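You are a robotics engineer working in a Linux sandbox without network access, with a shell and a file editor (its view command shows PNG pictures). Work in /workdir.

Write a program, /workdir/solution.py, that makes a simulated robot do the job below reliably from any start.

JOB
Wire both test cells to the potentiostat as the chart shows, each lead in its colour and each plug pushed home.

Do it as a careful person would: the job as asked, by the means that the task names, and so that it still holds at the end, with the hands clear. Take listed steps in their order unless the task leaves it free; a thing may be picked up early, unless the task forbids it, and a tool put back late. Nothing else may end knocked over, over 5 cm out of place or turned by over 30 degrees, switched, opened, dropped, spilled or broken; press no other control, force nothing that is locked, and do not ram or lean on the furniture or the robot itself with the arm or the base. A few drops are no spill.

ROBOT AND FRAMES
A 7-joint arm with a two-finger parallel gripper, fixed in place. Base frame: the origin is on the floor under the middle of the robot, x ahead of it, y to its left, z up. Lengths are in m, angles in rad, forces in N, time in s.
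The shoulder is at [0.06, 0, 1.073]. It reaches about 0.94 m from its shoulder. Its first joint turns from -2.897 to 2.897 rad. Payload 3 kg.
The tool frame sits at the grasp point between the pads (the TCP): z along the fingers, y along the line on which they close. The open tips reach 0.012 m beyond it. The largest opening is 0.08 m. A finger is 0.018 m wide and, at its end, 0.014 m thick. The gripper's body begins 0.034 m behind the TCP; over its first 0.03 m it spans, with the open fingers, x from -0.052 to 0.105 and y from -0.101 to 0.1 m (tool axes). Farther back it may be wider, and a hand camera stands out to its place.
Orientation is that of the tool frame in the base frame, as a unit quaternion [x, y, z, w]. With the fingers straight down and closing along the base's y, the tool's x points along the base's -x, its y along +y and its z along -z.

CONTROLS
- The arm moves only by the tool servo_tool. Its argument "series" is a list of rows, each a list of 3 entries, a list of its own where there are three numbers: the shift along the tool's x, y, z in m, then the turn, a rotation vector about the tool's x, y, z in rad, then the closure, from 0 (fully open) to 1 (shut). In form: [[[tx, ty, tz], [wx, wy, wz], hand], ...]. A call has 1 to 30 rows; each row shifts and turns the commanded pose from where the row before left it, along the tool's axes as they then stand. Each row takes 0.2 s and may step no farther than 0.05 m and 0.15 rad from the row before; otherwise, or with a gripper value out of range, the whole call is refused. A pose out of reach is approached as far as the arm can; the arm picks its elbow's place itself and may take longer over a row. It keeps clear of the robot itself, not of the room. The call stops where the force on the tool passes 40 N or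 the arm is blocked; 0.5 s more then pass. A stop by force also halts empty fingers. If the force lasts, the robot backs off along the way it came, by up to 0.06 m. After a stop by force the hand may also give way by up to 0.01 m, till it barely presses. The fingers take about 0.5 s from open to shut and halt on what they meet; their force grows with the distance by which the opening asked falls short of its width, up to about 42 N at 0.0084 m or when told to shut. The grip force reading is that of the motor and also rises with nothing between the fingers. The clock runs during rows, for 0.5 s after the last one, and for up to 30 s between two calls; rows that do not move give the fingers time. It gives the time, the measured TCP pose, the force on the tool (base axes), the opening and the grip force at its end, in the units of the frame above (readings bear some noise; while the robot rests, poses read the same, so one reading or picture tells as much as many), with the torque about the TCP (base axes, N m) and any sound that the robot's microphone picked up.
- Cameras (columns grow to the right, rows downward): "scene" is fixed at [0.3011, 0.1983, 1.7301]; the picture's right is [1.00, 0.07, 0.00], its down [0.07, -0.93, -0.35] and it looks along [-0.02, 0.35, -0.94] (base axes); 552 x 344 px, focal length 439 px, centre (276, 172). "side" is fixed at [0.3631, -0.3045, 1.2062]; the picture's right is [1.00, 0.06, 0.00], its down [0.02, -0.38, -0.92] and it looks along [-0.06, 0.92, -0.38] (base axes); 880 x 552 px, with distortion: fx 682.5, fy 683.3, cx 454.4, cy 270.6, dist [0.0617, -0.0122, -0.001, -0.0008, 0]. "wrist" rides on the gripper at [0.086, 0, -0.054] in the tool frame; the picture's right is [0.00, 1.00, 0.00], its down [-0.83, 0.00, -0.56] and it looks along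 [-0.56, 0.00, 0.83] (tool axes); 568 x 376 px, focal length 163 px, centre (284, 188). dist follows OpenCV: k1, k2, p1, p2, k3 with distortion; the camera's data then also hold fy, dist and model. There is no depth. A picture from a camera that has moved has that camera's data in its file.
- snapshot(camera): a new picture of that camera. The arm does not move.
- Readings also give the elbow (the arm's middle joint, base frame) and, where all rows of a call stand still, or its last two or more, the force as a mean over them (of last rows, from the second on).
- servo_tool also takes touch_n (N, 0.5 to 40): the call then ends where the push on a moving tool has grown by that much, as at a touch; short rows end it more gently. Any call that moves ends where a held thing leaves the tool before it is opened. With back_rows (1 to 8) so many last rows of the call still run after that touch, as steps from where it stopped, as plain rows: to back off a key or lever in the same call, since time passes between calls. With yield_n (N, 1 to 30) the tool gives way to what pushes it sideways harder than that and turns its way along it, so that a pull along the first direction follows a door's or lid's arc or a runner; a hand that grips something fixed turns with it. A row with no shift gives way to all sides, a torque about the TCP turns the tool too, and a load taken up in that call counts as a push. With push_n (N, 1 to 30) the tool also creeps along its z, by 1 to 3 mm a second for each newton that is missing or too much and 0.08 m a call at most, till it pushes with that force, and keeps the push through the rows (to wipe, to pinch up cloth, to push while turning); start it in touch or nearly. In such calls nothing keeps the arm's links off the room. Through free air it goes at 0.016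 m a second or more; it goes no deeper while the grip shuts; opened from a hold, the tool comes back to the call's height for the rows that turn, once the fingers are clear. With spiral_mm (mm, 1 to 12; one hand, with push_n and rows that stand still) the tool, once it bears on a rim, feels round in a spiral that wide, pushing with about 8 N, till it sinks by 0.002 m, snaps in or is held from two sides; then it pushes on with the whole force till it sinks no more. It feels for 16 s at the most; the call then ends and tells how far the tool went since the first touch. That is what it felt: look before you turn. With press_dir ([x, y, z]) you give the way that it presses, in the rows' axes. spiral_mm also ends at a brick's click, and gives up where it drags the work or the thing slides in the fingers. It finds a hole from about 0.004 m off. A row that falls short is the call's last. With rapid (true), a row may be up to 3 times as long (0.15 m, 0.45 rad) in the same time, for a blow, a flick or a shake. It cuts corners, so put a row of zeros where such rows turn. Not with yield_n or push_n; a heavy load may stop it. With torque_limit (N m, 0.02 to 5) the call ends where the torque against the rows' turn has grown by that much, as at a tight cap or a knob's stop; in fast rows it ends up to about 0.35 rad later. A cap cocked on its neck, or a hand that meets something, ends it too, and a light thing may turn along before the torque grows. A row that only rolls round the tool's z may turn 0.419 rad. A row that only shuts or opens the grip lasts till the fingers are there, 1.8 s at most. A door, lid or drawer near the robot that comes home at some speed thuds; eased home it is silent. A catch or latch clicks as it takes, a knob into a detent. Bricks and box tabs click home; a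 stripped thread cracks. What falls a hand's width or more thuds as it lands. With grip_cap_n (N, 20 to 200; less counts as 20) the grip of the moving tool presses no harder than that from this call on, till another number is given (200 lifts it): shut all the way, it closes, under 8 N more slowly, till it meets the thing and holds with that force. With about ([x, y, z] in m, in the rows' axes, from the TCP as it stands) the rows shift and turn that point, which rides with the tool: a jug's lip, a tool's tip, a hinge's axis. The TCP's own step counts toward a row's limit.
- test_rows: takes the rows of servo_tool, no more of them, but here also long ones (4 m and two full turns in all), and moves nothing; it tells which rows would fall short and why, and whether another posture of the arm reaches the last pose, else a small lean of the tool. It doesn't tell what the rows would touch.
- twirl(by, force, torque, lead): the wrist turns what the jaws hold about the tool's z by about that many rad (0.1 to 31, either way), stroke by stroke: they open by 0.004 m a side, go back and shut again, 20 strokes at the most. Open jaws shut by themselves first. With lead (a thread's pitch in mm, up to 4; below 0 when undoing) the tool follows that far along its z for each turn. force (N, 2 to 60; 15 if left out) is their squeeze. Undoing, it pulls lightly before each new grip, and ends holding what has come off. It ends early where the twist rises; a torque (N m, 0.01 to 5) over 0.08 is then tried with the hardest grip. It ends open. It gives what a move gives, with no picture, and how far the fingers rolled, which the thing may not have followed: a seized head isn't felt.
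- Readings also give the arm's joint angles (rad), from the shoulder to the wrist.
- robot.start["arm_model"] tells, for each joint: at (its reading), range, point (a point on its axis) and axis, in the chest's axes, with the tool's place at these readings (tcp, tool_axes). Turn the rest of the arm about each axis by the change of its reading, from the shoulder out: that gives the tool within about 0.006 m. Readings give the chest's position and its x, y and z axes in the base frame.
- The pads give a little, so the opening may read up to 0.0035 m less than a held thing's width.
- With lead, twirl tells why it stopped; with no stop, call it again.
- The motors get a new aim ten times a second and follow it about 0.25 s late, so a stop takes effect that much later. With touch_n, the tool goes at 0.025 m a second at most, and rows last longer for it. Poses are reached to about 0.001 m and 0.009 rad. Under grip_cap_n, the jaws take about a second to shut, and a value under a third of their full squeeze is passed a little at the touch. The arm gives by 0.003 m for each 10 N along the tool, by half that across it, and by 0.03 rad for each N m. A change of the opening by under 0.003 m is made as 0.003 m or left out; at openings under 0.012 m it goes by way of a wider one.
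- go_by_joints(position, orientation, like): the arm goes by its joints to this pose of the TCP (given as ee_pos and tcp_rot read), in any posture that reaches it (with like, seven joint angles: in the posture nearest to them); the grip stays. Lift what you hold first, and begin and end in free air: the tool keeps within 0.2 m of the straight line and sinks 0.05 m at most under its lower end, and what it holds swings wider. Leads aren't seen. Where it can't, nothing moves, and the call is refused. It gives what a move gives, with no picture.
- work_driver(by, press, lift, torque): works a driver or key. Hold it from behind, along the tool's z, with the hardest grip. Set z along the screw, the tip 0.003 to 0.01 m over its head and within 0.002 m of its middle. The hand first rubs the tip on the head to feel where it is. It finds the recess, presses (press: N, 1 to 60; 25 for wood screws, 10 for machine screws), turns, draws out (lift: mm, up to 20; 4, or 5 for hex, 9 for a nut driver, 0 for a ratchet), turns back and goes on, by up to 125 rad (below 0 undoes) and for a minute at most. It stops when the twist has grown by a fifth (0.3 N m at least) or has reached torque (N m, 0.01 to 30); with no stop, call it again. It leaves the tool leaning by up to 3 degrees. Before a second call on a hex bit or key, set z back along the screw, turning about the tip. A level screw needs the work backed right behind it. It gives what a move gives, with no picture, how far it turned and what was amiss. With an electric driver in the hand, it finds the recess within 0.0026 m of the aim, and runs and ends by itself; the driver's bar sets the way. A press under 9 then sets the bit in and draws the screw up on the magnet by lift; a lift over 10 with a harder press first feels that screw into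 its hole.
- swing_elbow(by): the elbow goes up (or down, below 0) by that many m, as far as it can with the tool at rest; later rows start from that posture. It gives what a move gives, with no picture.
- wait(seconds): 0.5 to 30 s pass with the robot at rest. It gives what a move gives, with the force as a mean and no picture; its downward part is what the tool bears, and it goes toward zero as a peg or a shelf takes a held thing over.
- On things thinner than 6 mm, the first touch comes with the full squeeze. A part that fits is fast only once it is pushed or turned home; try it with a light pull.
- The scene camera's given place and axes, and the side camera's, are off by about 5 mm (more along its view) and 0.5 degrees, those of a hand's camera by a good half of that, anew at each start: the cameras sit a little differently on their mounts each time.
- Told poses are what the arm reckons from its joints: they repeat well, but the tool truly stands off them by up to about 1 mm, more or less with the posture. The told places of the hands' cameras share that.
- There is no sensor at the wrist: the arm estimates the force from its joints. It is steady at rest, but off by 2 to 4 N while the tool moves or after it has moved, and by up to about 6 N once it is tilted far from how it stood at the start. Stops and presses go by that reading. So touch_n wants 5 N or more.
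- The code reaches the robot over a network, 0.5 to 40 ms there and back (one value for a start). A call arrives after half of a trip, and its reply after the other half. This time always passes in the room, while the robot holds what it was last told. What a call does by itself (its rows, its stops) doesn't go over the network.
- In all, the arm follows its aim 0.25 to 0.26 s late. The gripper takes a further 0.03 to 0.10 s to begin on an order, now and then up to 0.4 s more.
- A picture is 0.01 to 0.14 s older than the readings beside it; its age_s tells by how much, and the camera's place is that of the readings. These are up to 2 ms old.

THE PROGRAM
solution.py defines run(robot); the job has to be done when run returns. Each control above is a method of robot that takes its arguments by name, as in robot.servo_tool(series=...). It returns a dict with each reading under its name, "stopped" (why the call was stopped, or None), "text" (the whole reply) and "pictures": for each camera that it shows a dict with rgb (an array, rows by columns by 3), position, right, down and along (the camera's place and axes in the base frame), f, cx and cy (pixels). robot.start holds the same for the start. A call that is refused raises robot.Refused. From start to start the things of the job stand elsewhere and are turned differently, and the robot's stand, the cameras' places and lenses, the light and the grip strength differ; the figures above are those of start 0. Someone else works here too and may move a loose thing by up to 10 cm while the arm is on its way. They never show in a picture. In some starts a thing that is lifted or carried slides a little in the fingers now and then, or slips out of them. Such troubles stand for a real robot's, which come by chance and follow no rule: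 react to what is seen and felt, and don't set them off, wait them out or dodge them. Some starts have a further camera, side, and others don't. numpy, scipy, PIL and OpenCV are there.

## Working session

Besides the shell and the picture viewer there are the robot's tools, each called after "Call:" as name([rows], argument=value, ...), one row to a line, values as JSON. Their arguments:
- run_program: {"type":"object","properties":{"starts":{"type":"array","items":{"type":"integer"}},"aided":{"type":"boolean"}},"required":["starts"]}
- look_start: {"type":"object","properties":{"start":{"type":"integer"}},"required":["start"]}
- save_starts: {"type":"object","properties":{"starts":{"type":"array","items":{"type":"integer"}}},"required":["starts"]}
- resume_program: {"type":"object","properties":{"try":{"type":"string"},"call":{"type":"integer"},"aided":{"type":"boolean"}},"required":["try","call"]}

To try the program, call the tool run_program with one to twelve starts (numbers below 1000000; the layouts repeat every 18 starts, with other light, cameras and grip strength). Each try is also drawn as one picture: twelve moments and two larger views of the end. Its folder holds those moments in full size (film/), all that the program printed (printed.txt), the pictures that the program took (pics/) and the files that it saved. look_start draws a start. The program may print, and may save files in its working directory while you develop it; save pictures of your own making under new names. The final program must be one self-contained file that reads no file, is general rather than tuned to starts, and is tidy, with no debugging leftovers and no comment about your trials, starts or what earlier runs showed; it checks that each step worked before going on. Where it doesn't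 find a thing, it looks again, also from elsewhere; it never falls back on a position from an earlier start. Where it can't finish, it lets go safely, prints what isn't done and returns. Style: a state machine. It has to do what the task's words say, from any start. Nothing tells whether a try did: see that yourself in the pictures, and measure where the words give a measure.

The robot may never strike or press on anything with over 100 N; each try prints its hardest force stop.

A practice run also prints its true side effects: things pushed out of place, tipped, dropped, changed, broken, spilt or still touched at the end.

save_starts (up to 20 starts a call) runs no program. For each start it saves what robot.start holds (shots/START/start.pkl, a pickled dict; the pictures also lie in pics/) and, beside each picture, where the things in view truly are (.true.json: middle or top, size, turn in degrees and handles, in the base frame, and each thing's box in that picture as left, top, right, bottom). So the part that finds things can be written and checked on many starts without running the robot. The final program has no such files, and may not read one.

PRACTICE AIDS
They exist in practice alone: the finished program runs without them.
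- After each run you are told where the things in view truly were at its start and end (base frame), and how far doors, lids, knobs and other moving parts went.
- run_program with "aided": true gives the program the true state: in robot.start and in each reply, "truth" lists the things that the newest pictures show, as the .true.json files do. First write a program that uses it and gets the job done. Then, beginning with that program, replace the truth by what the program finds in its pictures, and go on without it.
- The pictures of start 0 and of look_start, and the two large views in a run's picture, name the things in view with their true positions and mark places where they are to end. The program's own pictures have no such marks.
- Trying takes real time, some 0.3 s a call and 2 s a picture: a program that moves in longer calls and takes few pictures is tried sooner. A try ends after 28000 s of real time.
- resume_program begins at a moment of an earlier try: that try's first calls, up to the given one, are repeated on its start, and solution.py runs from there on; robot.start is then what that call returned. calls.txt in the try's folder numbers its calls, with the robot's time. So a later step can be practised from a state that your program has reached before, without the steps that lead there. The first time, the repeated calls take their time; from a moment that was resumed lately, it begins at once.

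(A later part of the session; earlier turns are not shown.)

```bash
cd /workdir; cat src/p6_job.py
```

```text
# ----------------------------------------------------------------------------------- job

BENCH_LEVEL = 0.735     # roughly; the pictures tell it exactly
CARRY_HEIGHT = 0.08
HANGING_HEIGHT = 0.42   # a lead that is held this high by one end hangs free
HELD_GAP = 0.0148       # what the opening reads with a plug's body between the pads
MAX_SETBACKS = 10       # since the last plug went home
MAX_SURVEYS = 70        # in all
SURVEY_POSES = [tool_pose(-0.29, -0.2, 0.15), tool_pose(-0.2, -0.08, 0.2, tilt=-0.2), tool_pose(-0.1, -0.21, 0.15),
                tool_pose(0.1, -0.21, 0.15), tool_pose(0.2, -0.08, 0.2, tilt=-0.2), tool_pose(0.32, -0.2, 0.15)]
FURTHER_POSES = [tool_pose(-0.3, -0.1, 0.14), tool_pose(-0.17, -0.15, 0.13), tool_pose(0, -0.08, 0.14),
                 tool_pose(0.17, -0.15, 0.13), tool_pose(0.36, -0.08, 0.14)]
CHART_POSES = [tool_pose(0, -0.15, 0.26), tool_pose(0, -0.08, 0.25, tilt=0.6), tool_pose(0.05, -0.15, 0.22, tilt=0.2)]
CALIBRATION_POSES = [
    tool_pose(-0.17, -0.08, 0.13, 0, 0.3), tool_pose(-0.17, -0.07, 0.14, 0.6, 0.3),
    tool_pose(-0.1, -0.07, 0.14, -0.6, 0.3), tool_pose(0, -0.06, 0.14, 0, 0, 0.3),
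    tool_pose(0, -0.06, 0.13, 0, 0.55, -0.3), tool_pose(0.1, -0.07, 0.14, 0.6, 0.3),
    tool_pose(0.17, -0.07, 0.14, -0.6, 0.3), tool_pose(0.17, -0.08, 0.13, 0, 0.3)]


def round_shoulder(bearing, radius=0.48, height=SHOULDER[2], tilt=0.1, twist=0.0):
    """A pose in the base frame, at a bearing and a distance from the shoulder. It faces away, but for the twist."""
    x, y, _ = SHOULDER + radius * heading(bearing)
    return tool_pose(x, y, height, bearing + twist, tilt)


def way_over_mast(tool, up_at, down_at):
    """Waypoints that take the hand out from behind the camera's mast: up at one bearing and down at another."""
    here = yaw_of(tool.at - SHOULDER)
    twist = wrap(yaw_of(-tool.axes[:, 0]) - here)
    way = [round_shoulder(yaw, 0.52, 1.15, 0, twist) for yaw in np.linspace(here, up_at, 5)[1:]]
    way += [round_shoulder(up_at, 0.5, 1.25, 0.2), round_shoulder(up_at, 0.45, 1.6, 1.0)]
    way += [round_shoulder(yaw, 0.25, 1.85, 1.6) for yaw in np.linspace(up_at, down_at, 5)]
    return way + [round_shoulder(down_at, 0.45, 1.6, 1.0), round_shoulder(down_at)]


class Job:
    """The state machine. Each state is a method that gives the next state, or None at the end."""

    def __init__(self, robot):
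        self.robot = robot
        self.arm = Arm(robot)
        scene = View(robot.start["pictures"]["scene"])
        self.bearing = yaw_of(scene.on_level(scene.centre, BENCH_LEVEL) - SHOULDER)
        self.sockets, self.plugs, self.mishaps, self.cleared_for = [], [], [], []
        self.furniture = self.hull = self.task = self.move = self.landing = self.held = self.spot = None
        self.setbacks = self.surveys = self.most_home = self.tries = 0
        self.look_further = self.level_felt = False

    def run(self):
        state = self.set_out
        while state:
            trace("STATE", None, state.__name__)
            try:
                state = state()
            except self.robot.Refused as refusal:
                state = self.setback(f"A call was refused: {refusal}")
            except (ValueError, IndexError, cv2.error) as error:
                state = self.setback(f"What was seen made no sense: {error}")

    def setback(self, what):
        """Notes what went wrong. Gives the state in which to begin afresh."""
        print(what)
        trace("SETBACK", None, what)
        self.setbacks += 1
        if self.setbacks > MAX_SETBACKS:
            return self.give_up
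        if self.held:
            return self.put_down
        return self.survey if self.sockets else self.set_out

    # Finding the instruments.

    def set_bench(self, front):
        """Puts the bench frame under a front that is given in the present bench frame."""
        self.arm.bench = self.arm.bench @ Pose(front.at - SOCKET_HEIGHT * UP, front.axes)

    def set_out(self):
        """Sees to it that the hand can get over the bench: the camera's mast may stand in the arm's way."""
        arm = self.arm
        arm.bench = NO_SHIFT
        over_bench = [round_shoulder(self.bearing + offset) for offset in (0, -0.5)]
        if not arm.reaches(*over_bench):
            for up_at, down_at in zip((1.9, 2.2, 1.7) * 4, (0.1, -0.2, -0.5, -0.8) * 3):
                way = way_over_mast(arm.pose, up_at, down_at)
                if arm.reaches(*way, *over_bench) and arm.feel_along(way):
                    break
        return self.locate

    def locate(self):
        """Finds the potentiostat roughly: at first in the pictures at hand, else from places round the robot."""
        pictures = {} if self.setbacks else self.robot.start["pictures"]
        views = [View(pictures[name]) for name in ("wrist", "side", "scene") if name in pictures]
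        for offset in (*np.roll([0, -0.35, 0.35, -0.7], -self.setbacks), None):
            for view in views:
                found = find_potentiostat(view)
                if found:
                    self.set_bench(found[0])
                    return self.study
            if offset is not None:
                self.arm.move(round_shoulder(self.bearing + offset))
                views = [self.arm.look()]
        return self.setback("The potentiostat was not found.")

    def study(self):
        """Reads the chart and measures the sockets."""
        arm = self.arm
        for place in CHART_POSES:
            if not arm.move(place):
                return self.setback("The hand did not get in front of the chart.")
            view = arm.look()
            found = find_potentiostat(view)
            if not found:
                continue
            self.set_bench(found[0])
            view.pose = arm.bench.inverse() @ view.told
            cells, wires = find_cells(view), read_chart(view)
            trace("study", None, (found[0].at, found[1], cells, wires))
            if cells and wires and [min(wire for wire in wires if k in wire[1:])[0] for k in range(3, 9)] == found[1]:
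                break
        else:
            return self.setback("The chart or the cells could not be made out.")
        views = [view]
        for place in CALIBRATION_POSES:
            if not arm.move(place) and arm.reply["stopped"]:
                return self.setback("The hand met something in front of the sockets.")
            views.append(arm.look())
        cell_row = [(x, WHITE) for x in CELL_X]
        rows = [cell_row, list(zip(CHANNEL_X, found[1])), cell_row]
        guesses = [[x, 0, SOCKET_HEIGHT, 0] for x in (cells[0], 0, cells[1])]
        arm.mount, fronts, sound = calibrate(views, arm.bench, arm.mount, guesses, rows)
        if not sound:
            return self.setback("The sockets could not be measured.")
        middle = front_pose([*fronts[1, :2], fronts[:, 2].mean(), yaw_of(np.cross(UP, fronts[2, :3] - fronts[0, :3]))])
        self.set_bench(middle)
        fronts = [Pose(middle.into(front[:3]) + SOCKET_HEIGHT * UP, np.eye(3)) for front in fronts]
        self.furniture = furniture_map(fronts[::2])
        places = [front.at + [x, -BODY_LENGTH / 2, 0] for front, row in zip(fronts, rows) for x, _ in row]
        self.sockets = [None] * len(places)
        for colour, *ends in wires:
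            pair = [Socket(f"{COLOUR_NAMES[colour]} socket {k + 1}", colour, np.r_[places[k], 0, 0, 0]) for k in ends]
            for k, socket, partner in zip(ends, pair, pair[::-1]):
                socket.partner, self.sockets[k] = partner, socket
        trace("sockets", None, np.array(places)[[1, 5, 10]])
        return self.survey

    # Choosing what to do.

    def survey(self):
        """Looks the bench over for all plugs and cords."""
        arm = self.arm
        arm.opening = MAX_OPENING
        arm.unwind()
        self.hull = Hull()
        self.surveys += 1
        places = SURVEY_POSES + FURTHER_POSES * self.look_further
        for place in sorted(places, key=lambda place: place.at[0], reverse=bool(arm.pose.at[0] > 0)):
            if not arm.move(place) and arm.reply["stopped"]:
                return self.unhook
            self.hull.add(arm.look())
        earlier, self.plugs = self.plugs, []
        for colour in range(3):
            plugs = find_plugs(self.hull, colour, self.sockets, earlier)
            if len(plugs) >= 2:
                pair_plugs(plugs, self.hull)
            self.plugs += plugs
        self.look_further = sum(plug.cord is not None for plug in self.plugs) < len(self.sockets)
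        trace("survey", None, self)
        return self.check

    def check(self):
        """Checks that the plugs are still home. One that was heard to come out is the one that has moved most."""
        seated = {plug.socket: plug for plug in self.plugs if plug.socket}
        moved = {socket: socket.depth - seated[socket].at[1] if socket in seated else np.inf
                 for socket in self.sockets if socket.clicked}
        for socket, distance in moved.items():
            if "pop" in self.arm.sounds:
                socket.clicked = distance < min(max(moved.values()), 0.0035)
            elif socket in seated and seated[socket].share > 0.5:
                socket.clicked, socket.depth = distance < 0.006, seated[socket].at[1]
        self.arm.sounds.clear()
        if len(self.sockets) - len(self.undone()) > self.most_home:
            self.most_home, self.setbacks, self.mishaps = len(self.sockets) - len(self.undone()), 0, []
        if not self.undone():
            return self.finish
        if self.surveys >= MAX_SURVEYS:
            return self.give_up
        return self.choose if self.level_felt else self.feel

    def feel(self):
        """Touches the bench at three bare spots, as the pictures tell its level less well than the fingers need it."""
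        arm, levels = self.arm, []
        leads = cKDTree(np.concatenate([self.hull.points(colour)[:, :2] for colour in range(3)]))
        arm.opening = 0.0
        for x in np.copysign(0.17, arm.pose.at[0]) * np.array([1, 0, -1]):
            spots = np.mgrid[x - 0.08:x + 0.08:0.01, -0.2:-0.08:0.01].reshape(2, -1).T
            tool = Hold(along=0.0, raised=0.0).tool([*spots[leads.query(spots)[0].argmax()], PLUG_WIDTH / 2, 0, 0, 0])
            over = shifted(tool, z=0.07)
            if arm.move(over, shifted(tool, z=0.025)) and arm.move(shifted(tool, z=0.005), step=0.003, touch_n=7):
                arm.move(shifted(tool, z=-0.007), step=0.0005, touch_n=6)
            levels.append(arm.pose.at[2] - tool.at[2])
            if not arm.move(over):
                return self.setback("The hand did not come off the bench.")
        trace("levels", None, (arm.bench.at[2], np.array(levels)))
        arm.opening = MAX_OPENING
        if abs(np.median(levels)) > 0.0045:
            self.sockets = []
            return self.setback("The bench was not felt where it was seen.")
        arm.raise_bench(np.median(levels))
        self.level_felt = True
        return self.choose

    def undone(self):
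        """The sockets that have no plug home, or whose plug's cord leads to a wrong socket."""
        done = {plug.socket for plug in self.plugs if plug.socket and plug.socket.clicked
                and (plug.cord is None or plug.mate.socket in (None, plug.socket.partner))}
        return [socket for socket in self.sockets if socket not in done]

    def surroundings(self, plug, filled=()):
        """What is round a plug, or will be once further sockets are filled."""
        plugs = self.plugs + [Plug(socket.colour, socket.home, 0.0, socket) for socket in filled]
        return Surroundings(self.furniture, plugs, self.hull, plug, self.arm.bench.into(SHOULDER), self.mishaps)

    def plan(self, plug, socket, clear_of=None):
        """The ways to take the plug to the socket or, if they are poor, to an easier place; the best first.

        With no socket, the plug is only to be got clear of the wire that will hang from another socket.
        """
        surroundings = self.surroundings(plug)
        moves = plan_moves(surroundings, plug, socket) if socket else []
        if not plug.socket and (not moves or moves[0].cost > SHIFT_COST + 3):
            wires = [(other, 1.5) for other in self.sockets
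                     if other.colour != plug.colour and other.home[0] < other.partner.home[0] and not socket]
            detours = plan_shifts(surroundings, plug, wires + [(clear_of, np.inf)] * bool(clear_of))
            if plug.at[1] > -0.13 or not detours:
                detours += plan_tugs(surroundings, plug)
            moves += [replace(move, cost=move.cost + SHIFT_COST * bool(socket)) for move in detours]
        moves.sort(key=lambda move: move.cost)
        trace("task", None, (plug.params, socket and socket.name, moves and (round(moves[0].cost, 2), moves[0].hold, moves[0].goal, moves[0].tug)))
        return moves

    def hemmed_in(self, plug, socket):
        """The loose plugs that would be hard to take if a lead were begun with this plug and socket."""
        if not socket or plug.socket or plug.mate.socket:
            return []
        hemmed = []
        for other in self.plugs:
            filled = [socket] if other is plug.mate else [socket, socket.partner]
            covered = other is not plug.mate and clearance(other.params, socket) < 0
            near = other.at[1] > -0.11 and min(abs(end.home[0] - other.at[0]) for end in filled) < 0.11
            if other is not plug and not other.socket and (covered or near and self.cramps(filled, other)):
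                hemmed.append(other)
        return hemmed

    def cramps(self, filled, plug):
        """Whether plugs in these sockets would make a loose plug hard to take."""
        cost = taking_cost(self.surroundings(plug, filled), plug)
        return cost > 9 and cost >= taking_cost(self.surroundings(plug), plug) + 2

    def choose(self):
        """Picks the plug to move next."""
        least = np.inf
        for harm, plug, socket in open_tasks(self.plugs, self.sockets):
            if harm < least:
                harm += 3 * len(self.hemmed_in(plug, socket))
                trace("harm", None, (round(harm, 1), len(self.hemmed_in(plug, socket))))
                moves = self.plan(plug, socket) if harm < least else []
                if moves and harm + 0.4 * moves[0].cost < least:
                    least, self.task = harm + 0.4 * moves[0].cost, (plug, socket, None)
        return self.make_room if least < np.inf else self.setback("No plug can be taken as things lie.")

    def make_room(self):
        """Before a lead is begun, turns to any loose plug that it would hem in."""
        plug, socket, _ = self.task
        for other in self.hemmed_in(plug, socket):
            if self.cleared_for.count(socket) + self.cleared_for.count(socket.partner) < 4:
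                moves = self.plan(other, None, socket)
                if moves and moves[0].cost < 18:
                    self.cleared_for.append(socket)
                    self.task = (other, None, socket)
                    break
        return self.inspect

    # Moving one plug.

    def refresh(self, plug, views):
        """Fits the plug anew to several close views. Tells whether it is still there."""
        fresh = find_again(views, plug)
        if not fresh:
            return False
        plug.params = fresh.params * [1, 1, 1, 1, 1, 0]
        if plug.at[2] < PLUG_WIDTH / 2 + 0.0015 and abs(plug.params[4]) < 0.07:     # it lies flat on the bench
            plug.params[[2, 4]] = PLUG_WIDTH / 2, 0
        return True

    def note_mishap(self):
        self.mishaps.append(self.landing)

    def inspect(self):
        """Looks at the plug from close by and settles how to take it."""
        arm, plug = self.arm, self.task[0]
        arm.unwind()
        x, y = np.clip(plug.at[0], -0.3, 0.4), min(plug.at[1] + 0.03, -0.06)
        for side in (1, -1) if arm.pose.at[0] > x else (-1, 1):
            arm.move(tool_pose(x + 0.045 * side, y, 0.11, tilt=0.15))
            self.hull.add(arm.look())
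        if not self.refresh(plug, self.hull.views[-2:]):
            return self.setback("The plug is no longer where it lay.")
        face_forward(self.hull, plug)
        for move in self.plan(*self.task)[:12]:
            hold, params = move.hold, move.plug.params
            self.move, self.landing = move, hold.fingertips(params)
            landing = hold.tool(params, hold.slide)
            if arm.reaches(*self.way_to(landing), landing, hold.tool(params), hold.shut().tool(move.goal)):
                trace("move", None, (params, move.socket and move.socket.name or move.tug and "TUG", move.cost, move.hold, move.goal))
                return self.take
            self.note_mishap()
        return self.setback("The plug is out of reach.")

    def way_to(self, tool):
        """Waypoints to 5 cm over a pose. The hand turns where it cannot meet the instruments."""
        yaw = yaw_of(-tool.axes[:, 0])
        yaw += 2 * np.pi * (yaw < -2.3)
        x, y = tool.at[0], min(tool.at[1], -0.06 - 0.07 * np.sin(min(abs(yaw), np.pi / 2)))
        return [tool_pose(x, y, 0.11, yaw / 2, 0.25), Pose(np.array([x, y, 0.11]), tool.axes), shifted(tool, z=0.055)]

    def take(self):
        """Lowers the fingers round the plug and shuts them."""
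        arm, plug, hold = self.arm, self.move.plug, self.move.hold
        arm.opening = 0.05
        arm.move(*self.way_to(hold.tool(plug.params, hold.slide)))
        view = arm.look()
        if not self.move.tug and view.shows(plug.pose.out(plug_corners())):
            if not find_again([view], plug) or not self.refresh(plug, [view, *self.hull.views[-2:]]):
                return self.leave("The plug is no longer where it lay.")
        landing, tool = (hold.off_bench(hold.tool(plug.params, slide)) for slide in (hold.slide, 0.0))
        arm.opening = hold.opening
        arm.move(shifted(landing, z=0.045))
        arm.move(landing, step=0.003, touch_n=7)
        if hold.slide and arm.pose.at[2] < landing.at[2] + 0.003:
            arm.move(tool, step=0.003, touch_n=7)
        if np.linalg.norm(arm.pose.at - tool.at) > 0.004:
            arm.move(shifted(landing, z=arm.pose.at[2] + 0.002 - landing.at[2]), touch_n=7)
            self.note_mishap()
            return self.leave("The fingers met something on their way.")
        arm.grip(0)
        on_body = not self.move.tug and abs(hold.along) < 0.02
        if not (HELD_GAP - 0.0015 if on_body else 0.0008) < arm.gap < HELD_GAP + 0.0015:
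            arm.grip(hold.opening)
            self.note_mishap()
            return self.leave("The fingers did not shut on the plug alone.")
        self.held = hold.shut().tool(np.zeros(6)).inverse()
        return self.unplug if plug.socket else self.carry if self.move.socket else self.shift

    def tool_at(self, params):
        """Where the tool stands when the held plug has this pose."""
        return plug_pose(params) @ self.held.inverse()

    def held_at(self):
        return (self.arm.pose @ self.held).at

    def shift(self):
        """Draws the plug over the bench to an easier place. If a cord gets taut, it is given slack again."""
        arm = self.arm
        start = shifted(arm.pose, z=0.003)
        if not arm.move(start, shifted(self.tool_at(self.move.goal), z=0.003), touch_n=8):
            way = np.linalg.norm(arm.pose.at - start.at)
            arm.move(arm.pose.towards(start, 0.05 / max(way, 0.05)), touch_n=12)
            self.note_mishap()
        arm.grip(LET_GO_OPENING)
        return self.leave(None if self.task[2] else "A plug had to be drawn clear first.")

    def unplug(self):
        """Draws a plug that is not home, or in a wrong socket, straight out."""
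        self.arm.move(shifted(self.arm.pose, y=-0.025), step=0.003)
        self.arm.sounds.clear()
        self.move.plug.socket.clicked = False
        return self.carry

    def lookout(self):
        """The place for sighting the held plug: beside its socket, whose colour would blur its outline."""
        return self.tool_at([self.move.goal[0] + SOCKET_PITCH * self.move.socket.inward, -0.06, CARRY_HEIGHT, 0, 0, 0])

    def carry(self):
        """Draws the plug from under the sockets, lifts it and takes it near its socket.

        A lead that may be hooked into another is lifted till it has slid out, and is laid down afresh.
        """
        arm, socket, lookout = self.arm, self.move.socket, self.lookout()
        clear = shifted(arm.pose, y=min(0, -0.07 - self.held_at()[1]), z=0.004)
        above = shifted(clear, z=CARRY_HEIGHT - self.held_at()[2])
        way = [clear, above, Pose(np.r_[self.way_to(above)[0].at[:2], above.at[2]], above.axes)]
        tangle = find_tangle(self.move.plug, socket, self.plugs, self.sockets)
        trace("tangle", None, tangle)
        if tangle is not None:
            x, y = tangle[0], np.clip(tangle[1] + 0.05, -0.2, -0.1)
            aside = socket.home[0] + 0.2 * socket.inward
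            places = [(x, y, 0.28), (x, y, HANGING_HEIGHT), (aside, -0.13, HANGING_HEIGHT)]
            way += [self.tool_at([*place, 0, 0, 0]) for place in places]
        if abs(lookout.at[0] - way[-1].at[0]) > 0.1:
            way.append(shifted(lookout, y=-0.05))
        self.tries = 0
        if arm.move(*way, lookout, touch_n=12):
            return self.sight
        self.note_mishap()
        return self.setback("The plug caught on something or slipped.")

    def sight(self):
        """Measures how the plug sits in the fingers."""
        view = self.arm.look()
        view.pose = (self.arm.pose @ self.held).inverse() @ view.pose
        params, share = fit_held_plug(view, self.move.plug.colour)
        trace("held", None, (params, share))
        if share > 0.35:
            self.held = self.held @ plug_pose(params)
            if -0.017 < self.held.inverse().at[1] < 0.004 and abs(params[4]) < 0.35:
                return self.insert
        self.note_mishap()
        return self.setback("The plug does not sit in the fingers as it should.")

    def insert(self):
        """Feels for the hole and pushes till the plug clicks home. A pin that binds is rocked."""
        arm, goal = self.arm, self.move.goal
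        before = self.tool_at(goal - [0, PIN_LENGTH + 0.008, 0, 0, 0, 0])
        over = shifted(before, z=CARRY_HEIGHT - goal[2])
        pin = self.held.out(np.array([0, (BODY_LENGTH + PIN_LENGTH) / 2, 0])).tolist()
        arm.sounds.discard("snap")

        def depth():
            return self.held_at()[1] - goal[1] + PIN_LENGTH

        if arm.move(over, before, touch_n=8):
            arm.move(self.tool_at(goal), step=0.002, touch_n=8)
            trace("touch", None, self.held_at() - goal[:3])
            if "snap" not in arm.sounds and depth() < 0.005:
                arm.push(20, spiral_mm=4)
            for rock in (0, 0.11, -0.22, 0.11):
                if "snap" not in arm.sounds and depth() > 0.002 and arm.gap > 0.01:
                    arm.push(24, rock, about=pin)
            trace("pushed", None, ("snap" in arm.sounds, self.held_at() - goal[:3]))
        if "snap" in arm.sounds:
            self.move.socket.clicked, self.move.socket.depth = True, goal[1]
            return self.let_go
        if depth() > 0.008:
            self.note_mishap()
            return self.let_go
        self.tries += 1
        arm.move(before, step=0.005)
        arm.move(over, self.lookout())
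        return self.sight if self.tries < 3 and arm.gap > 0.01 else self.setback("The plug did not go in.")

    def let_go(self):
        """Opens the fingers and takes them off the plug in its socket."""
        arm = self.arm
        arm.grip(LET_GO_OPENING)
        arm.move(shifted(arm.pose, y=-0.012, z=0.02), step=0.012)
        return self.leave(None if self.move.socket.clicked else "The plug stuck before it was home.")

    def put_down(self):
        """Lays a plug that could not be plugged in back on the bench."""
        arm, plug, hold = self.arm, self.move.plug, self.move.hold.shut()
        here, self.held = self.held_at(), None
        if arm.gap > 0.01:
            goal = plan_rest(self.surroundings(plug), plug, hold, np.r_[here, 0, 0, 0], False)[1]
            tool = hold.tool([*here[:2] - [0, 0.03], PLUG_WIDTH / 2, 0, 0, 0] if goal is None else goal)
            arm.move(shifted(tool, z=arm.pose.at[2] - tool.at[2]), touch_n=10)
            if not arm.move(shifted(arm.pose, z=tool.at[2] + 0.002 - arm.pose.at[2]), step=0.003, touch_n=8):
                arm.move(shifted(arm.pose, z=0.002))
        arm.grip(LET_GO_OPENING)
        return self.leave()

    def leave(self, why=None):
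        """Takes the empty hand up, feeling for a cord that may have caught on it. Gives the next state."""
        self.held, self.spot = None, self.arm.pose.at
        onward = self.setback(why) if why else self.survey if self.setbacks <= MAX_SETBACKS else self.give_up
        free = self.arm.move(*self.way_to(self.arm.pose)[::-1], touch_n=7) or not self.arm.reply["stopped"]
        return onward if free else self.unhook

    def unhook(self):
        """Gives a cord that has caught on a finger some slack and tips it off to either side."""
        arm = self.arm
        x = (arm.pose.at if self.spot is None else self.spot)[0]
        for side in (0, 1, -1):
            arm.move(tool_pose(x + 0.05 * side, -0.08, 0.09, 0, 0.25, 0.4 * side), touch_n=10)
            arm.opening = MAX_OPENING
        arm.move(tool_pose(x, -0.12, 0.16), touch_n=7)
        return self.setback("A cord caught on the hand.")

    # The end.

    def finish(self):
        print("Both cells are wired and all plugs are home.")

    def give_up(self):
        """Lays down what the hand holds and tells what is left."""
        if self.held:
            return self.put_down
        print("Not done:", ", ".join(socket.name for socket in self.undone()) if self.sockets else "all of the wiring")


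def run(robot):
    Job(robot).run()
```

```bash
cd /workdir; cat src/p2_plugs.py src/p3_survey.py; cat runs/052_start54071/printed.txt; ls runs/052_start54071
```

```text
# --------------------------------------------------------------------------------- plugs

def plug_pose(params):
    """A plug's frame from the middle of its body (x, y, z), yaw, pitch and roll. The pin points along +y."""
    x, y, z, yaw, pitch, roll = params
    return Pose(np.array([x, y, z]), turn(yaw * UP) @ turn([pitch, 0, 0]) @ turn([0, roll, 0]))


def plug_corners():
    """The corners of a plug's eight-sided body, drawn in as far as its colour fades at the edges."""
    fade = 0.0003
    angles = (np.arange(8) + 0.5) * np.pi / 4
    ring = (PLUG_WIDTH / 2 - fade) / np.cos(np.pi / 8) * np.c_[np.cos(angles), np.zeros(8), np.sin(angles)]
    return np.concatenate([ring + [0, end * (BODY_LENGTH / 2 - fade), 0] for end in (-1, 1)])


def outline_edges(view, pose, colour, reach):
    """Seeks the edge of the colour across the outline of a plug's body.

    Gives the outline's points (plug frame) at which there is one, the outward normals,
    the edge's pixels, and how many points were tried.
    """
    corners = plug_corners()
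    pixels = view.project(pose.out(corners))
    hull = cv2.convexHull(pixels.astype(np.float32), returnPoints=False).ravel()
    points, normals = [], []
    for a, b in zip(hull, np.roll(hull, -1)):
        side = pixels[b] - pixels[a]
        count = int(np.clip(np.linalg.norm(side), 1, 25))
        points += [corners[a] + (corners[b] - corners[a]) * (k + 0.5) / count for k in range(count)]
        normals += [unit(np.array([side[1], -side[0]]))] * count
    points, normals = np.array(points), np.array(normals)
    starts = view.project(pose.out(points))
    fine = 0.25
    offsets = np.arange(-reach - 3, reach + 3 + fine, fine)
    across = starts[:, None] + offsets[None, :, None] * normals[:, None]
    chroma = sample(np.maximum(view.chroma[..., colour], 0), across)
    tint = sample(view.tint, across)
    span = round(2 / fine)
    within, beyond = tint[:, :-2 * span, colour], tint[:, 2 * span:].max(2)
    drop = chroma[:, :-2 * span] - chroma[:, 2 * span:]
    edge_like = (within > 0.14) & (beyond < np.minimum(0.45 * within, 0.22)) & (drop > 8)
    fall = chroma[:, span - 3:-span - 3] - chroma[:, span + 3:-span + 3]
    index, peak = np.arange(len(points)), (fall * edge_like).argmax(1)
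    window = chroma[index[:, None], peak[:, None] + np.arange(2 * span + 1)]
    filled = np.clip((window - window[:, -1:]) / np.maximum(drop[index, peak], 1)[:, None], 0, 1).sum(1) - 0.5
    found = offsets[peak] + filled * fine
    sound = edge_like[index, peak] & (np.abs(found) < reach)
    return points[sound], normals[sound], (starts + found[:, None] * normals)[sound], len(points)


def fit_plug(views, colour, params, looseness, reaches=(4, 2, 1.5)):
    """Fits a plug's pose to its outline in the views.

    looseness says how far each parameter may be off. Gives the parameters and the share
    of the outline that agrees with them.
    """
    guess, params, share = np.array(params, float), np.array(params, float), 0.0
    for reach in reaches:
        edges = [(view, *outline_edges(view, plug_pose(params), colour, reach)) for view in views]

        def errors(p):
            pose = plug_pose(p)
            return np.concatenate([((view.project(pose.out(points)) - pixels) * normals).sum(1)
                                   for view, points, normals, pixels, _ in edges])

        fit = least_squares(lambda p: np.concatenate([errors(p), (p - guess) / looseness]), params,
                            loss="soft_l1", f_scale=0.4, x_scale=looseness, max_nfev=12)
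        params = fit.x
        share = np.sum(np.abs(errors(params)) < 0.7) / sum(edge[4] for edge in edges)
    return params, share


def fit_held_plug(view, colour):
    """How the plug in the fingers is off its expected pose, which is the origin of the view's frame."""
    # Its pale faces count as coloured, and other colours behind it count as background.
    view.tint = np.minimum(view.tint, 0.3) * np.eye(3, dtype=np.float32)[colour]
    looseness = np.array([0.0006, 0.004, 0.003, 0.015, 0.15, 0.03])
    fits = [fit_plug([view], colour, [0, along, 0, 0, pitch, 0], looseness, (5, 2, 1.5))
            for along in (0, -0.005, 0.005) for pitch in (0, 0.2, -0.2)]
    return max(fits, key=lambda fit: fit[1] - 5 * abs(fit[0][1]) - 0.2 * abs(fit[0][4]))

# -------------------------------------------------------------------------------- survey

CELL = 0.002
GRID_X = np.arange(-0.46, 0.52, CELL)
GRID_Y = np.arange(-0.38, 0.14, CELL)
GRID_Z = np.arange(0.002, 0.075, CELL)
GRID_CORNER = np.array([GRID_X[0], GRID_Y[0]])
BENCH_EDGE = -0.31      # cords may hang over it
CORD_STEP = 0.005


def lookup(grid, points):
    """The values of a map of the bench under the points."""
    index = np.rint((points[..., :2] - GRID_CORNER) / CELL).astype(int)
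    return grid[np.clip(index[..., 1], 0, len(GRID_Y) - 1), np.clip(index[..., 0], 0, len(GRID_X) - 1)]


def map_points():
    return np.stack(np.meshgrid(GRID_X, GRID_Y), -1)


class Hull:
    """The space before the instruments that every view shows as coloured."""

    def __init__(self):
        shape = (len(GRID_Z), np.sum(GRID_Y < -0.003), len(GRID_X))
        self.views = []
        self.seen = np.zeros(shape, np.uint8)
        self.empty = np.zeros(shape, bool)
        self.votes = np.zeros((*shape, 3), np.uint8)

    def add(self, view):
        self.views.append(view)
        paint = np.clip(np.minimum(view.tint / 0.24, view.chroma / 16), 0, 1)
        if view.pose.at[2] < 0.18:
            paint = cv2.dilate(paint, cv2.getStructuringElement(cv2.MORPH_CROSS, (3, 3)))
        layers = np.dstack([paint, view.free])
        lens = np.array([[view.focal[0], 0, view.centre[0]], [0, view.focal[1], view.centre[1]], [0, 0, 1]])
        floor = map_points()[:self.seen.shape[1]] - view.pose.at[:2]
        near = np.linalg.norm(floor, axis=-1) < 2 * view.pose.at[2]
        depth = floor @ view.pose.axes[:2, 2]
        for level, z in enumerate(GRID_Z):
            plane = np.c_[np.eye(3)[:, :2] * CELL, np.array([*GRID_CORNER, z]) - view.pose.at]
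            cut = cv2.warpPerspective(layers, lens @ view.pose.axes.T @ plane, near.shape[::-1],
                                      flags=cv2.INTER_LINEAR | cv2.WARP_INVERSE_MAP)
            valid = (cut[..., 3] > 0.99) & near & (depth + plane[2, 2] * view.pose.axes[2, 2] > 0.02)
            self.seen[level] += valid
            self.empty[level] |= valid & (cut[..., 0] + cut[..., 1] + cut[..., 2] < 0.4)
            self.votes[level] += valid[..., None] & (cut[..., :3] > 0.4)

    def thickness(self):
        """How full of any colour the space round each cell is."""
        return ndimage.uniform_filter((~self.empty & (self.seen >= 2)).astype(np.float32), (5, 7, 7), mode="constant")

    def holds(self, colour, points):
        """How far the points lie in the colour (0 to 1). Those hidden by another colour count half."""
        index = np.rint((points - [*GRID_CORNER, GRID_Z[0]]) / CELL).astype(int)[:, ::-1]
        index = tuple(np.clip(index, 0, np.array(self.seen.shape) - 1).T)
        share = self.votes[..., colour][index] / np.maximum(self.seen[index], 1)
        return np.mean(~self.empty[index] * (0.5 + 0.5 * share))

    def points(self, colour):
        index = np.argwhere(self.solid(colour))
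        return np.c_[GRID_X[index[:, 2]], GRID_Y[index[:, 1]], GRID_Z[index[:, 0]]]

    def solid(self, colour):
        """A mask [z, y, x] of the space that has the colour."""
        votes = self.votes[..., colour]
        return ~self.empty & (votes >= 2) & (2 * votes > self.seen)


@dataclass(eq=False)
class Socket:
    name: str
    colour: int
    home: np.ndarray
    partner: object = None
    clicked: bool = False
    depth: float = -BODY_LENGTH / 2     # where the middle of its plug was last seen

    @property
    def inward(self):
        """The way along x in which its partner lies."""
        return np.sign(self.partner.home[0] - self.home[0])


@dataclass(eq=False)
class Plug:
    colour: int
    params: np.ndarray
    share: float
    socket: object = None
    mate: object = None
    cord: np.ndarray = None

    @property
    def pose(self):
        return plug_pose(self.params)

    @property
    def at(self):
        return self.params[:3]

    @property
    def yaw(self):
        return wrap(self.params[3])

    def on_axis(self, distance):
        return self.at + np.multiply.outer(distance, self.pose.axes[:, 1])

    def course(self):
        """Points (x, y) from the pin along the plug and as much of its cord as is known."""
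        axis = self.on_axis(np.arange(BODY_LENGTH, -BODY_LENGTH / 2 - SLEEVE_LENGTH, -CORD_STEP))[:, :2]
        return axis if self.cord is None else np.r_[axis, self.cord]


def sleeve_lead(hull, plug):
    """How much more colour there is behind a plug, where its sleeve is, than ahead, where its bare pin is."""
    steps = BODY_LENGTH / 2 + np.linspace(0.004, SLEEVE_LENGTH, 4)
    return hull.holds(plug.colour, plug.on_axis(-steps)) - hull.holds(plug.colour, plug.on_axis(steps))


def face_forward(hull, plug):
    """Turns a plug round if its sleeve shows where the pin should be."""
    if sleeve_lead(hull, plug) < -0.15:
        plug.params = plug.params * [1, 1, 1, 1, -1, -1] + [0, 0, 0, np.pi, 0, 0]


def refine_plug(views, colour, params, looseness=(0.01, 0.01, 0.006, 0.4, 0.2, 0.005)):
    """The plug that the nearest views show about params, or None."""
    corners = plug_pose(params).out(plug_corners())
    views = sorted((view for view in views if view.shows(corners)),
                   key=lambda view: np.linalg.norm(view.pose.at - params[:3]))[:4]
    return Plug(colour, *fit_plug(views, colour, params, np.array(looseness))) if views else None


def find_again(views, plug):
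    """The plug as close views show it, or None if it is no longer there."""
    fresh = refine_plug(views, plug.colour, plug.params, (0.003, 0.003, 0.002, 0.1, 0.1, 0.005))
    trace("refresh", None, fresh and (fresh.params - plug.params, round(fresh.share, 2)))
    return fresh if fresh and fresh.share >= 0.2 else None


def find_seated(hull, socket):
    """The plug that sticks in the socket, or None."""
    core = socket.home[:3] + np.mgrid[-2:3, -7:-2, -2:3].reshape(3, -1).T * CELL
    if hull.holds(socket.colour, core) < 0.6:
        return None
    looseness = (0.002, 0.01, 0.001, 0.05, 0.05, 0.1)
    fits = [refine_plug(hull.views, socket.colour, socket.home - [0, out, 0, 0, 0, 0], looseness) for out in (0, 0.006)]
    plug = max(filter(None, fits), key=lambda plug: plug.share, default=Plug(socket.colour, socket.home, 0.0))
    plug.socket = socket
    return plug


def fit_loose(hull, colour, body, earlier):
    """The plug that best explains the points of a thick part of the hull, or None.

    Two plugs side by side make a square patch, so guesses to either side and crosswise are tried too.
    """
    middle = body.mean(0)
    yaws = np.arange(-1.6, 1.6, 0.1)
    inside = [np.sum((np.abs((body - middle) @ turn(yaw * UP))[:, :2] < [0.006, 0.017]).all(1)) for yaw in yaws]
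    likeliest = yaws[np.argmax(inside)]
    guesses = [old.params for old in earlier if old.colour == colour and np.linalg.norm(old.at - middle) < 0.015]
    guesses += [np.r_[middle + turn(yaw * UP) @ [aside, ahead, 0], yaw, 0, 0]
                for yaw in (likeliest, likeliest + np.pi / 2)
                for aside, ahead in ((0, 0), (0.008, 0), (-0.008, 0), (0, 0.008), (0, -0.008))]
    best, most = None, 0.0
    for plug in filter(None, (refine_plug(hull.views, colour, guess) for guess in guesses)):
        merit = plug.share + 0.2 * abs(sleeve_lead(hull, plug))
        if plug.share > 0.25 and merit > most + 0.03:
            best, most = plug, merit
            if best.share > 0.7:
                break
    return best


def find_plugs(hull, colour, sockets, earlier):
    """The plugs of a colour: the thick parts of its space whose outline is that of a plug."""
    plugs = list(filter(None, (find_seated(hull, socket) for socket in sockets if socket.colour == colour)))
    points = hull.points(colour)
    thickness = hull.thickness()[hull.solid(colour)]
    unclaimed = thickness > 0.5
    untried = (thickness > 0.6) & (points[:, 2] < 0.034)
    for _ in range(14):
        untried &= unclaimed
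        if not untried.any() or sum(plug.share > 0.7 or plug.socket is not None for plug in plugs) >= 4:
            break
        seed = middle = points[np.argmax((thickness - 5 * points[:, 2]) * untried)]
        for _ in range(3):
            body = points[(np.linalg.norm(points - middle, axis=1) < 0.018) & unclaimed]
            middle = body.mean(0)
        untried &= np.minimum(*(np.linalg.norm(points - at, axis=1) for at in (middle, seed))) > 0.01
        plug = fit_loose(hull, colour, body, earlier)
        trace("cand", None, (colour, middle, plug and (plug.params, round(plug.share, 2))))
        if plug:
            face_forward(hull, plug)
            plugs.append(plug)
            unclaimed &= (np.abs(plug.pose.into(points)) > [0.01, 0.022, 0.014]).any(1)
    plugs.sort(key=lambda plug: (plug.socket is None, -plug.share))
    distinct = []
    for plug in plugs:
        if all(np.linalg.norm(plug.at - other.at) > 0.014 for other in distinct):
            distinct.append(plug)
    return distinct[:4]


def follow_cord(toll, plug, others):
    """Follows a plug's cord over a map of tolls. Gives the cheapest (cost, path) to each other plug."""
    step, bends = CORD_STEP, np.array([-0.45, -0.25, -0.1, 0.0, 0.1, 0.25, 0.45])
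    root = BODY_LENGTH / 2 + SLEEVE_LENGTH
    at, yaw, cost = plug.on_axis(-root)[None, :2], np.array([plug.yaw + np.pi]), np.zeros(1)
    history, ends = [], {other: (np.inf, 0, 0) for other in others}
    for count in range(1, int(1.25 * CORD_LENGTH / step)):
        parent = np.repeat(np.arange(len(at)), len(bends))
        bend = np.tile(bends, len(at))
        yaw = yaw[parent] + bend
        at = at[parent] + step * np.c_[-np.sin(yaw), np.cos(yaw)]
        cost = cost[parent] + 4 * bend ** 2 + lookup(toll, at)
        order = np.argsort(cost)
        keys = np.rint(at[order] / 0.0015) @ [1e5, 1e2] + np.rint(yaw[order] / 0.13) % 48
        keep = order[np.sort(np.unique(keys, return_index=True)[1])[:1200]]
        at, yaw, cost = at[keep], yaw[keep], cost[keep]
        history.append((at, parent[keep]))
        for other in others:
            total = (cost + np.sum((at - other.on_axis(-root)[:2]) ** 2, 1) / 0.003 ** 2
                     + 4 * wrap(yaw - other.yaw) ** 2 + ((count * step - CORD_LENGTH) / 0.012) ** 2)
            ends[other] = min(ends[other], (total.min(), count, total.argmin()))
    found = {}
    for other, (total, count, index) in ends.items():
        path = []
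        for at, parent in history[:count][::-1]:
            path.append(at[index])
            index = parent[index]
        found[other] = (total, np.array([plug.on_axis(-root)[:2], *path[::-1]]))
    return found


def pair_plugs(plugs, hull):
    """Sets the mate and cord of those of the plugs, all of one colour, that a cord joins.

    Once all four are found they are paired even where the cord was lost from sight. A finished wire
    that is seen whole is doubted only if the other pairing explains the cords far better.
    """
    own = hull.solid(plugs[0].colour).any(0)
    toll = np.minimum(ndimage.distance_transform_edt(~own) ** 2 / 3, 3)
    unknown = (hull.seen[1] < 2) | (~hull.empty & (hull.seen >= 2)).any(0) | (GRID_Y[:len(own), None] < BENCH_EDGE)
    toll = np.where(unknown, np.minimum(toll, 0.5), toll) + 0.3 * (1 - ndimage.gaussian_filter(own.astype(float), 1))
    toll = np.pad(toll, ((0, len(GRID_Y) - len(toll)), (0, 0)), constant_values=3)
    links = {}
    for k, plug in enumerate(plugs[:-1]):
        links.update({(plug, other): link for other, link in follow_cord(toll, plug, plugs[k + 1:]).items()})
    pixels = map_points()[:len(own)][own]
    options = []
    for pairs in itertools.combinations(links, len(plugs) // 2):
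        if len(set(sum(pairs, ()))) == 2 * len(pairs):
            paths = np.concatenate([links[pair][1] for pair in pairs])
            missed = np.sum(cKDTree(paths).query(pixels)[0] > 0.007)
            costs = [min(links[a, b][0], 400 + 2000 * np.linalg.norm(a.at - b.at)) for a, b in pairs]
            finished = sum(a.socket is not None and a.socket.partner is b.socket and links[a, b][0] < 60
                           for a, b in pairs)
            options.append((sum(costs) + 0.15 * missed - 500 * finished, pairs))
    options.sort(key=lambda option: option[0])
    trace("pairs", None, (plugs[0].colour, [(round(float(c), 1), [round(float(links[p][0]), 1) for p in ps], [len(links[p][1]) for p in ps]) for c, ps in options]))
    for first, second in options[0][1]:
        cost, path = links[first, second]
        if cost < 400:
            first.cord, second.cord = path, path[::-1]
        if cost < 400 or len(plugs) == 4:
            first.mate, second.mate = second, first


def furniture_map(cell_fronts):
    """The heights of the instruments, and of what stands round the bench, with a little room to spare."""
    x, y = np.moveaxis(map_points(), -1, 0)
    heights = np.where((np.abs(x) < 0.147) & (y > -0.003), 0.087, 0.0)
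    for front in cell_fronts:
        across, deep = x - front.at[0], y - front.at[1]
        heights[(np.abs(across) < 0.067) & (deep > -0.003)] = 0.082
        heights[np.hypot(across, deep - 0.058) < 0.037] = 0.092
        heights[np.hypot(across, deep - 0.058) < 0.033] = 0.2
    heights[(x < -0.42) & (y < -0.22)] = 0.5
    return heights

A plug had to be drawn clear first.
The plug is out of reach.
The plug is out of reach.
The plug is out of reach.
The plug is out of reach.
The plug does not sit in the fingers as it should.
The plug is out of reach.
The plug is out of reach.
The plug is out of reach.
The plug is out of reach.
The plug is out of reach.
The plug is out of reach.
Not done: blue socket 1, green socket 2, red socket 3, blue socket 5, red socket 6, blue socket 8
calls.txt
film
film.png
pics
printed.txt
solution.py
```

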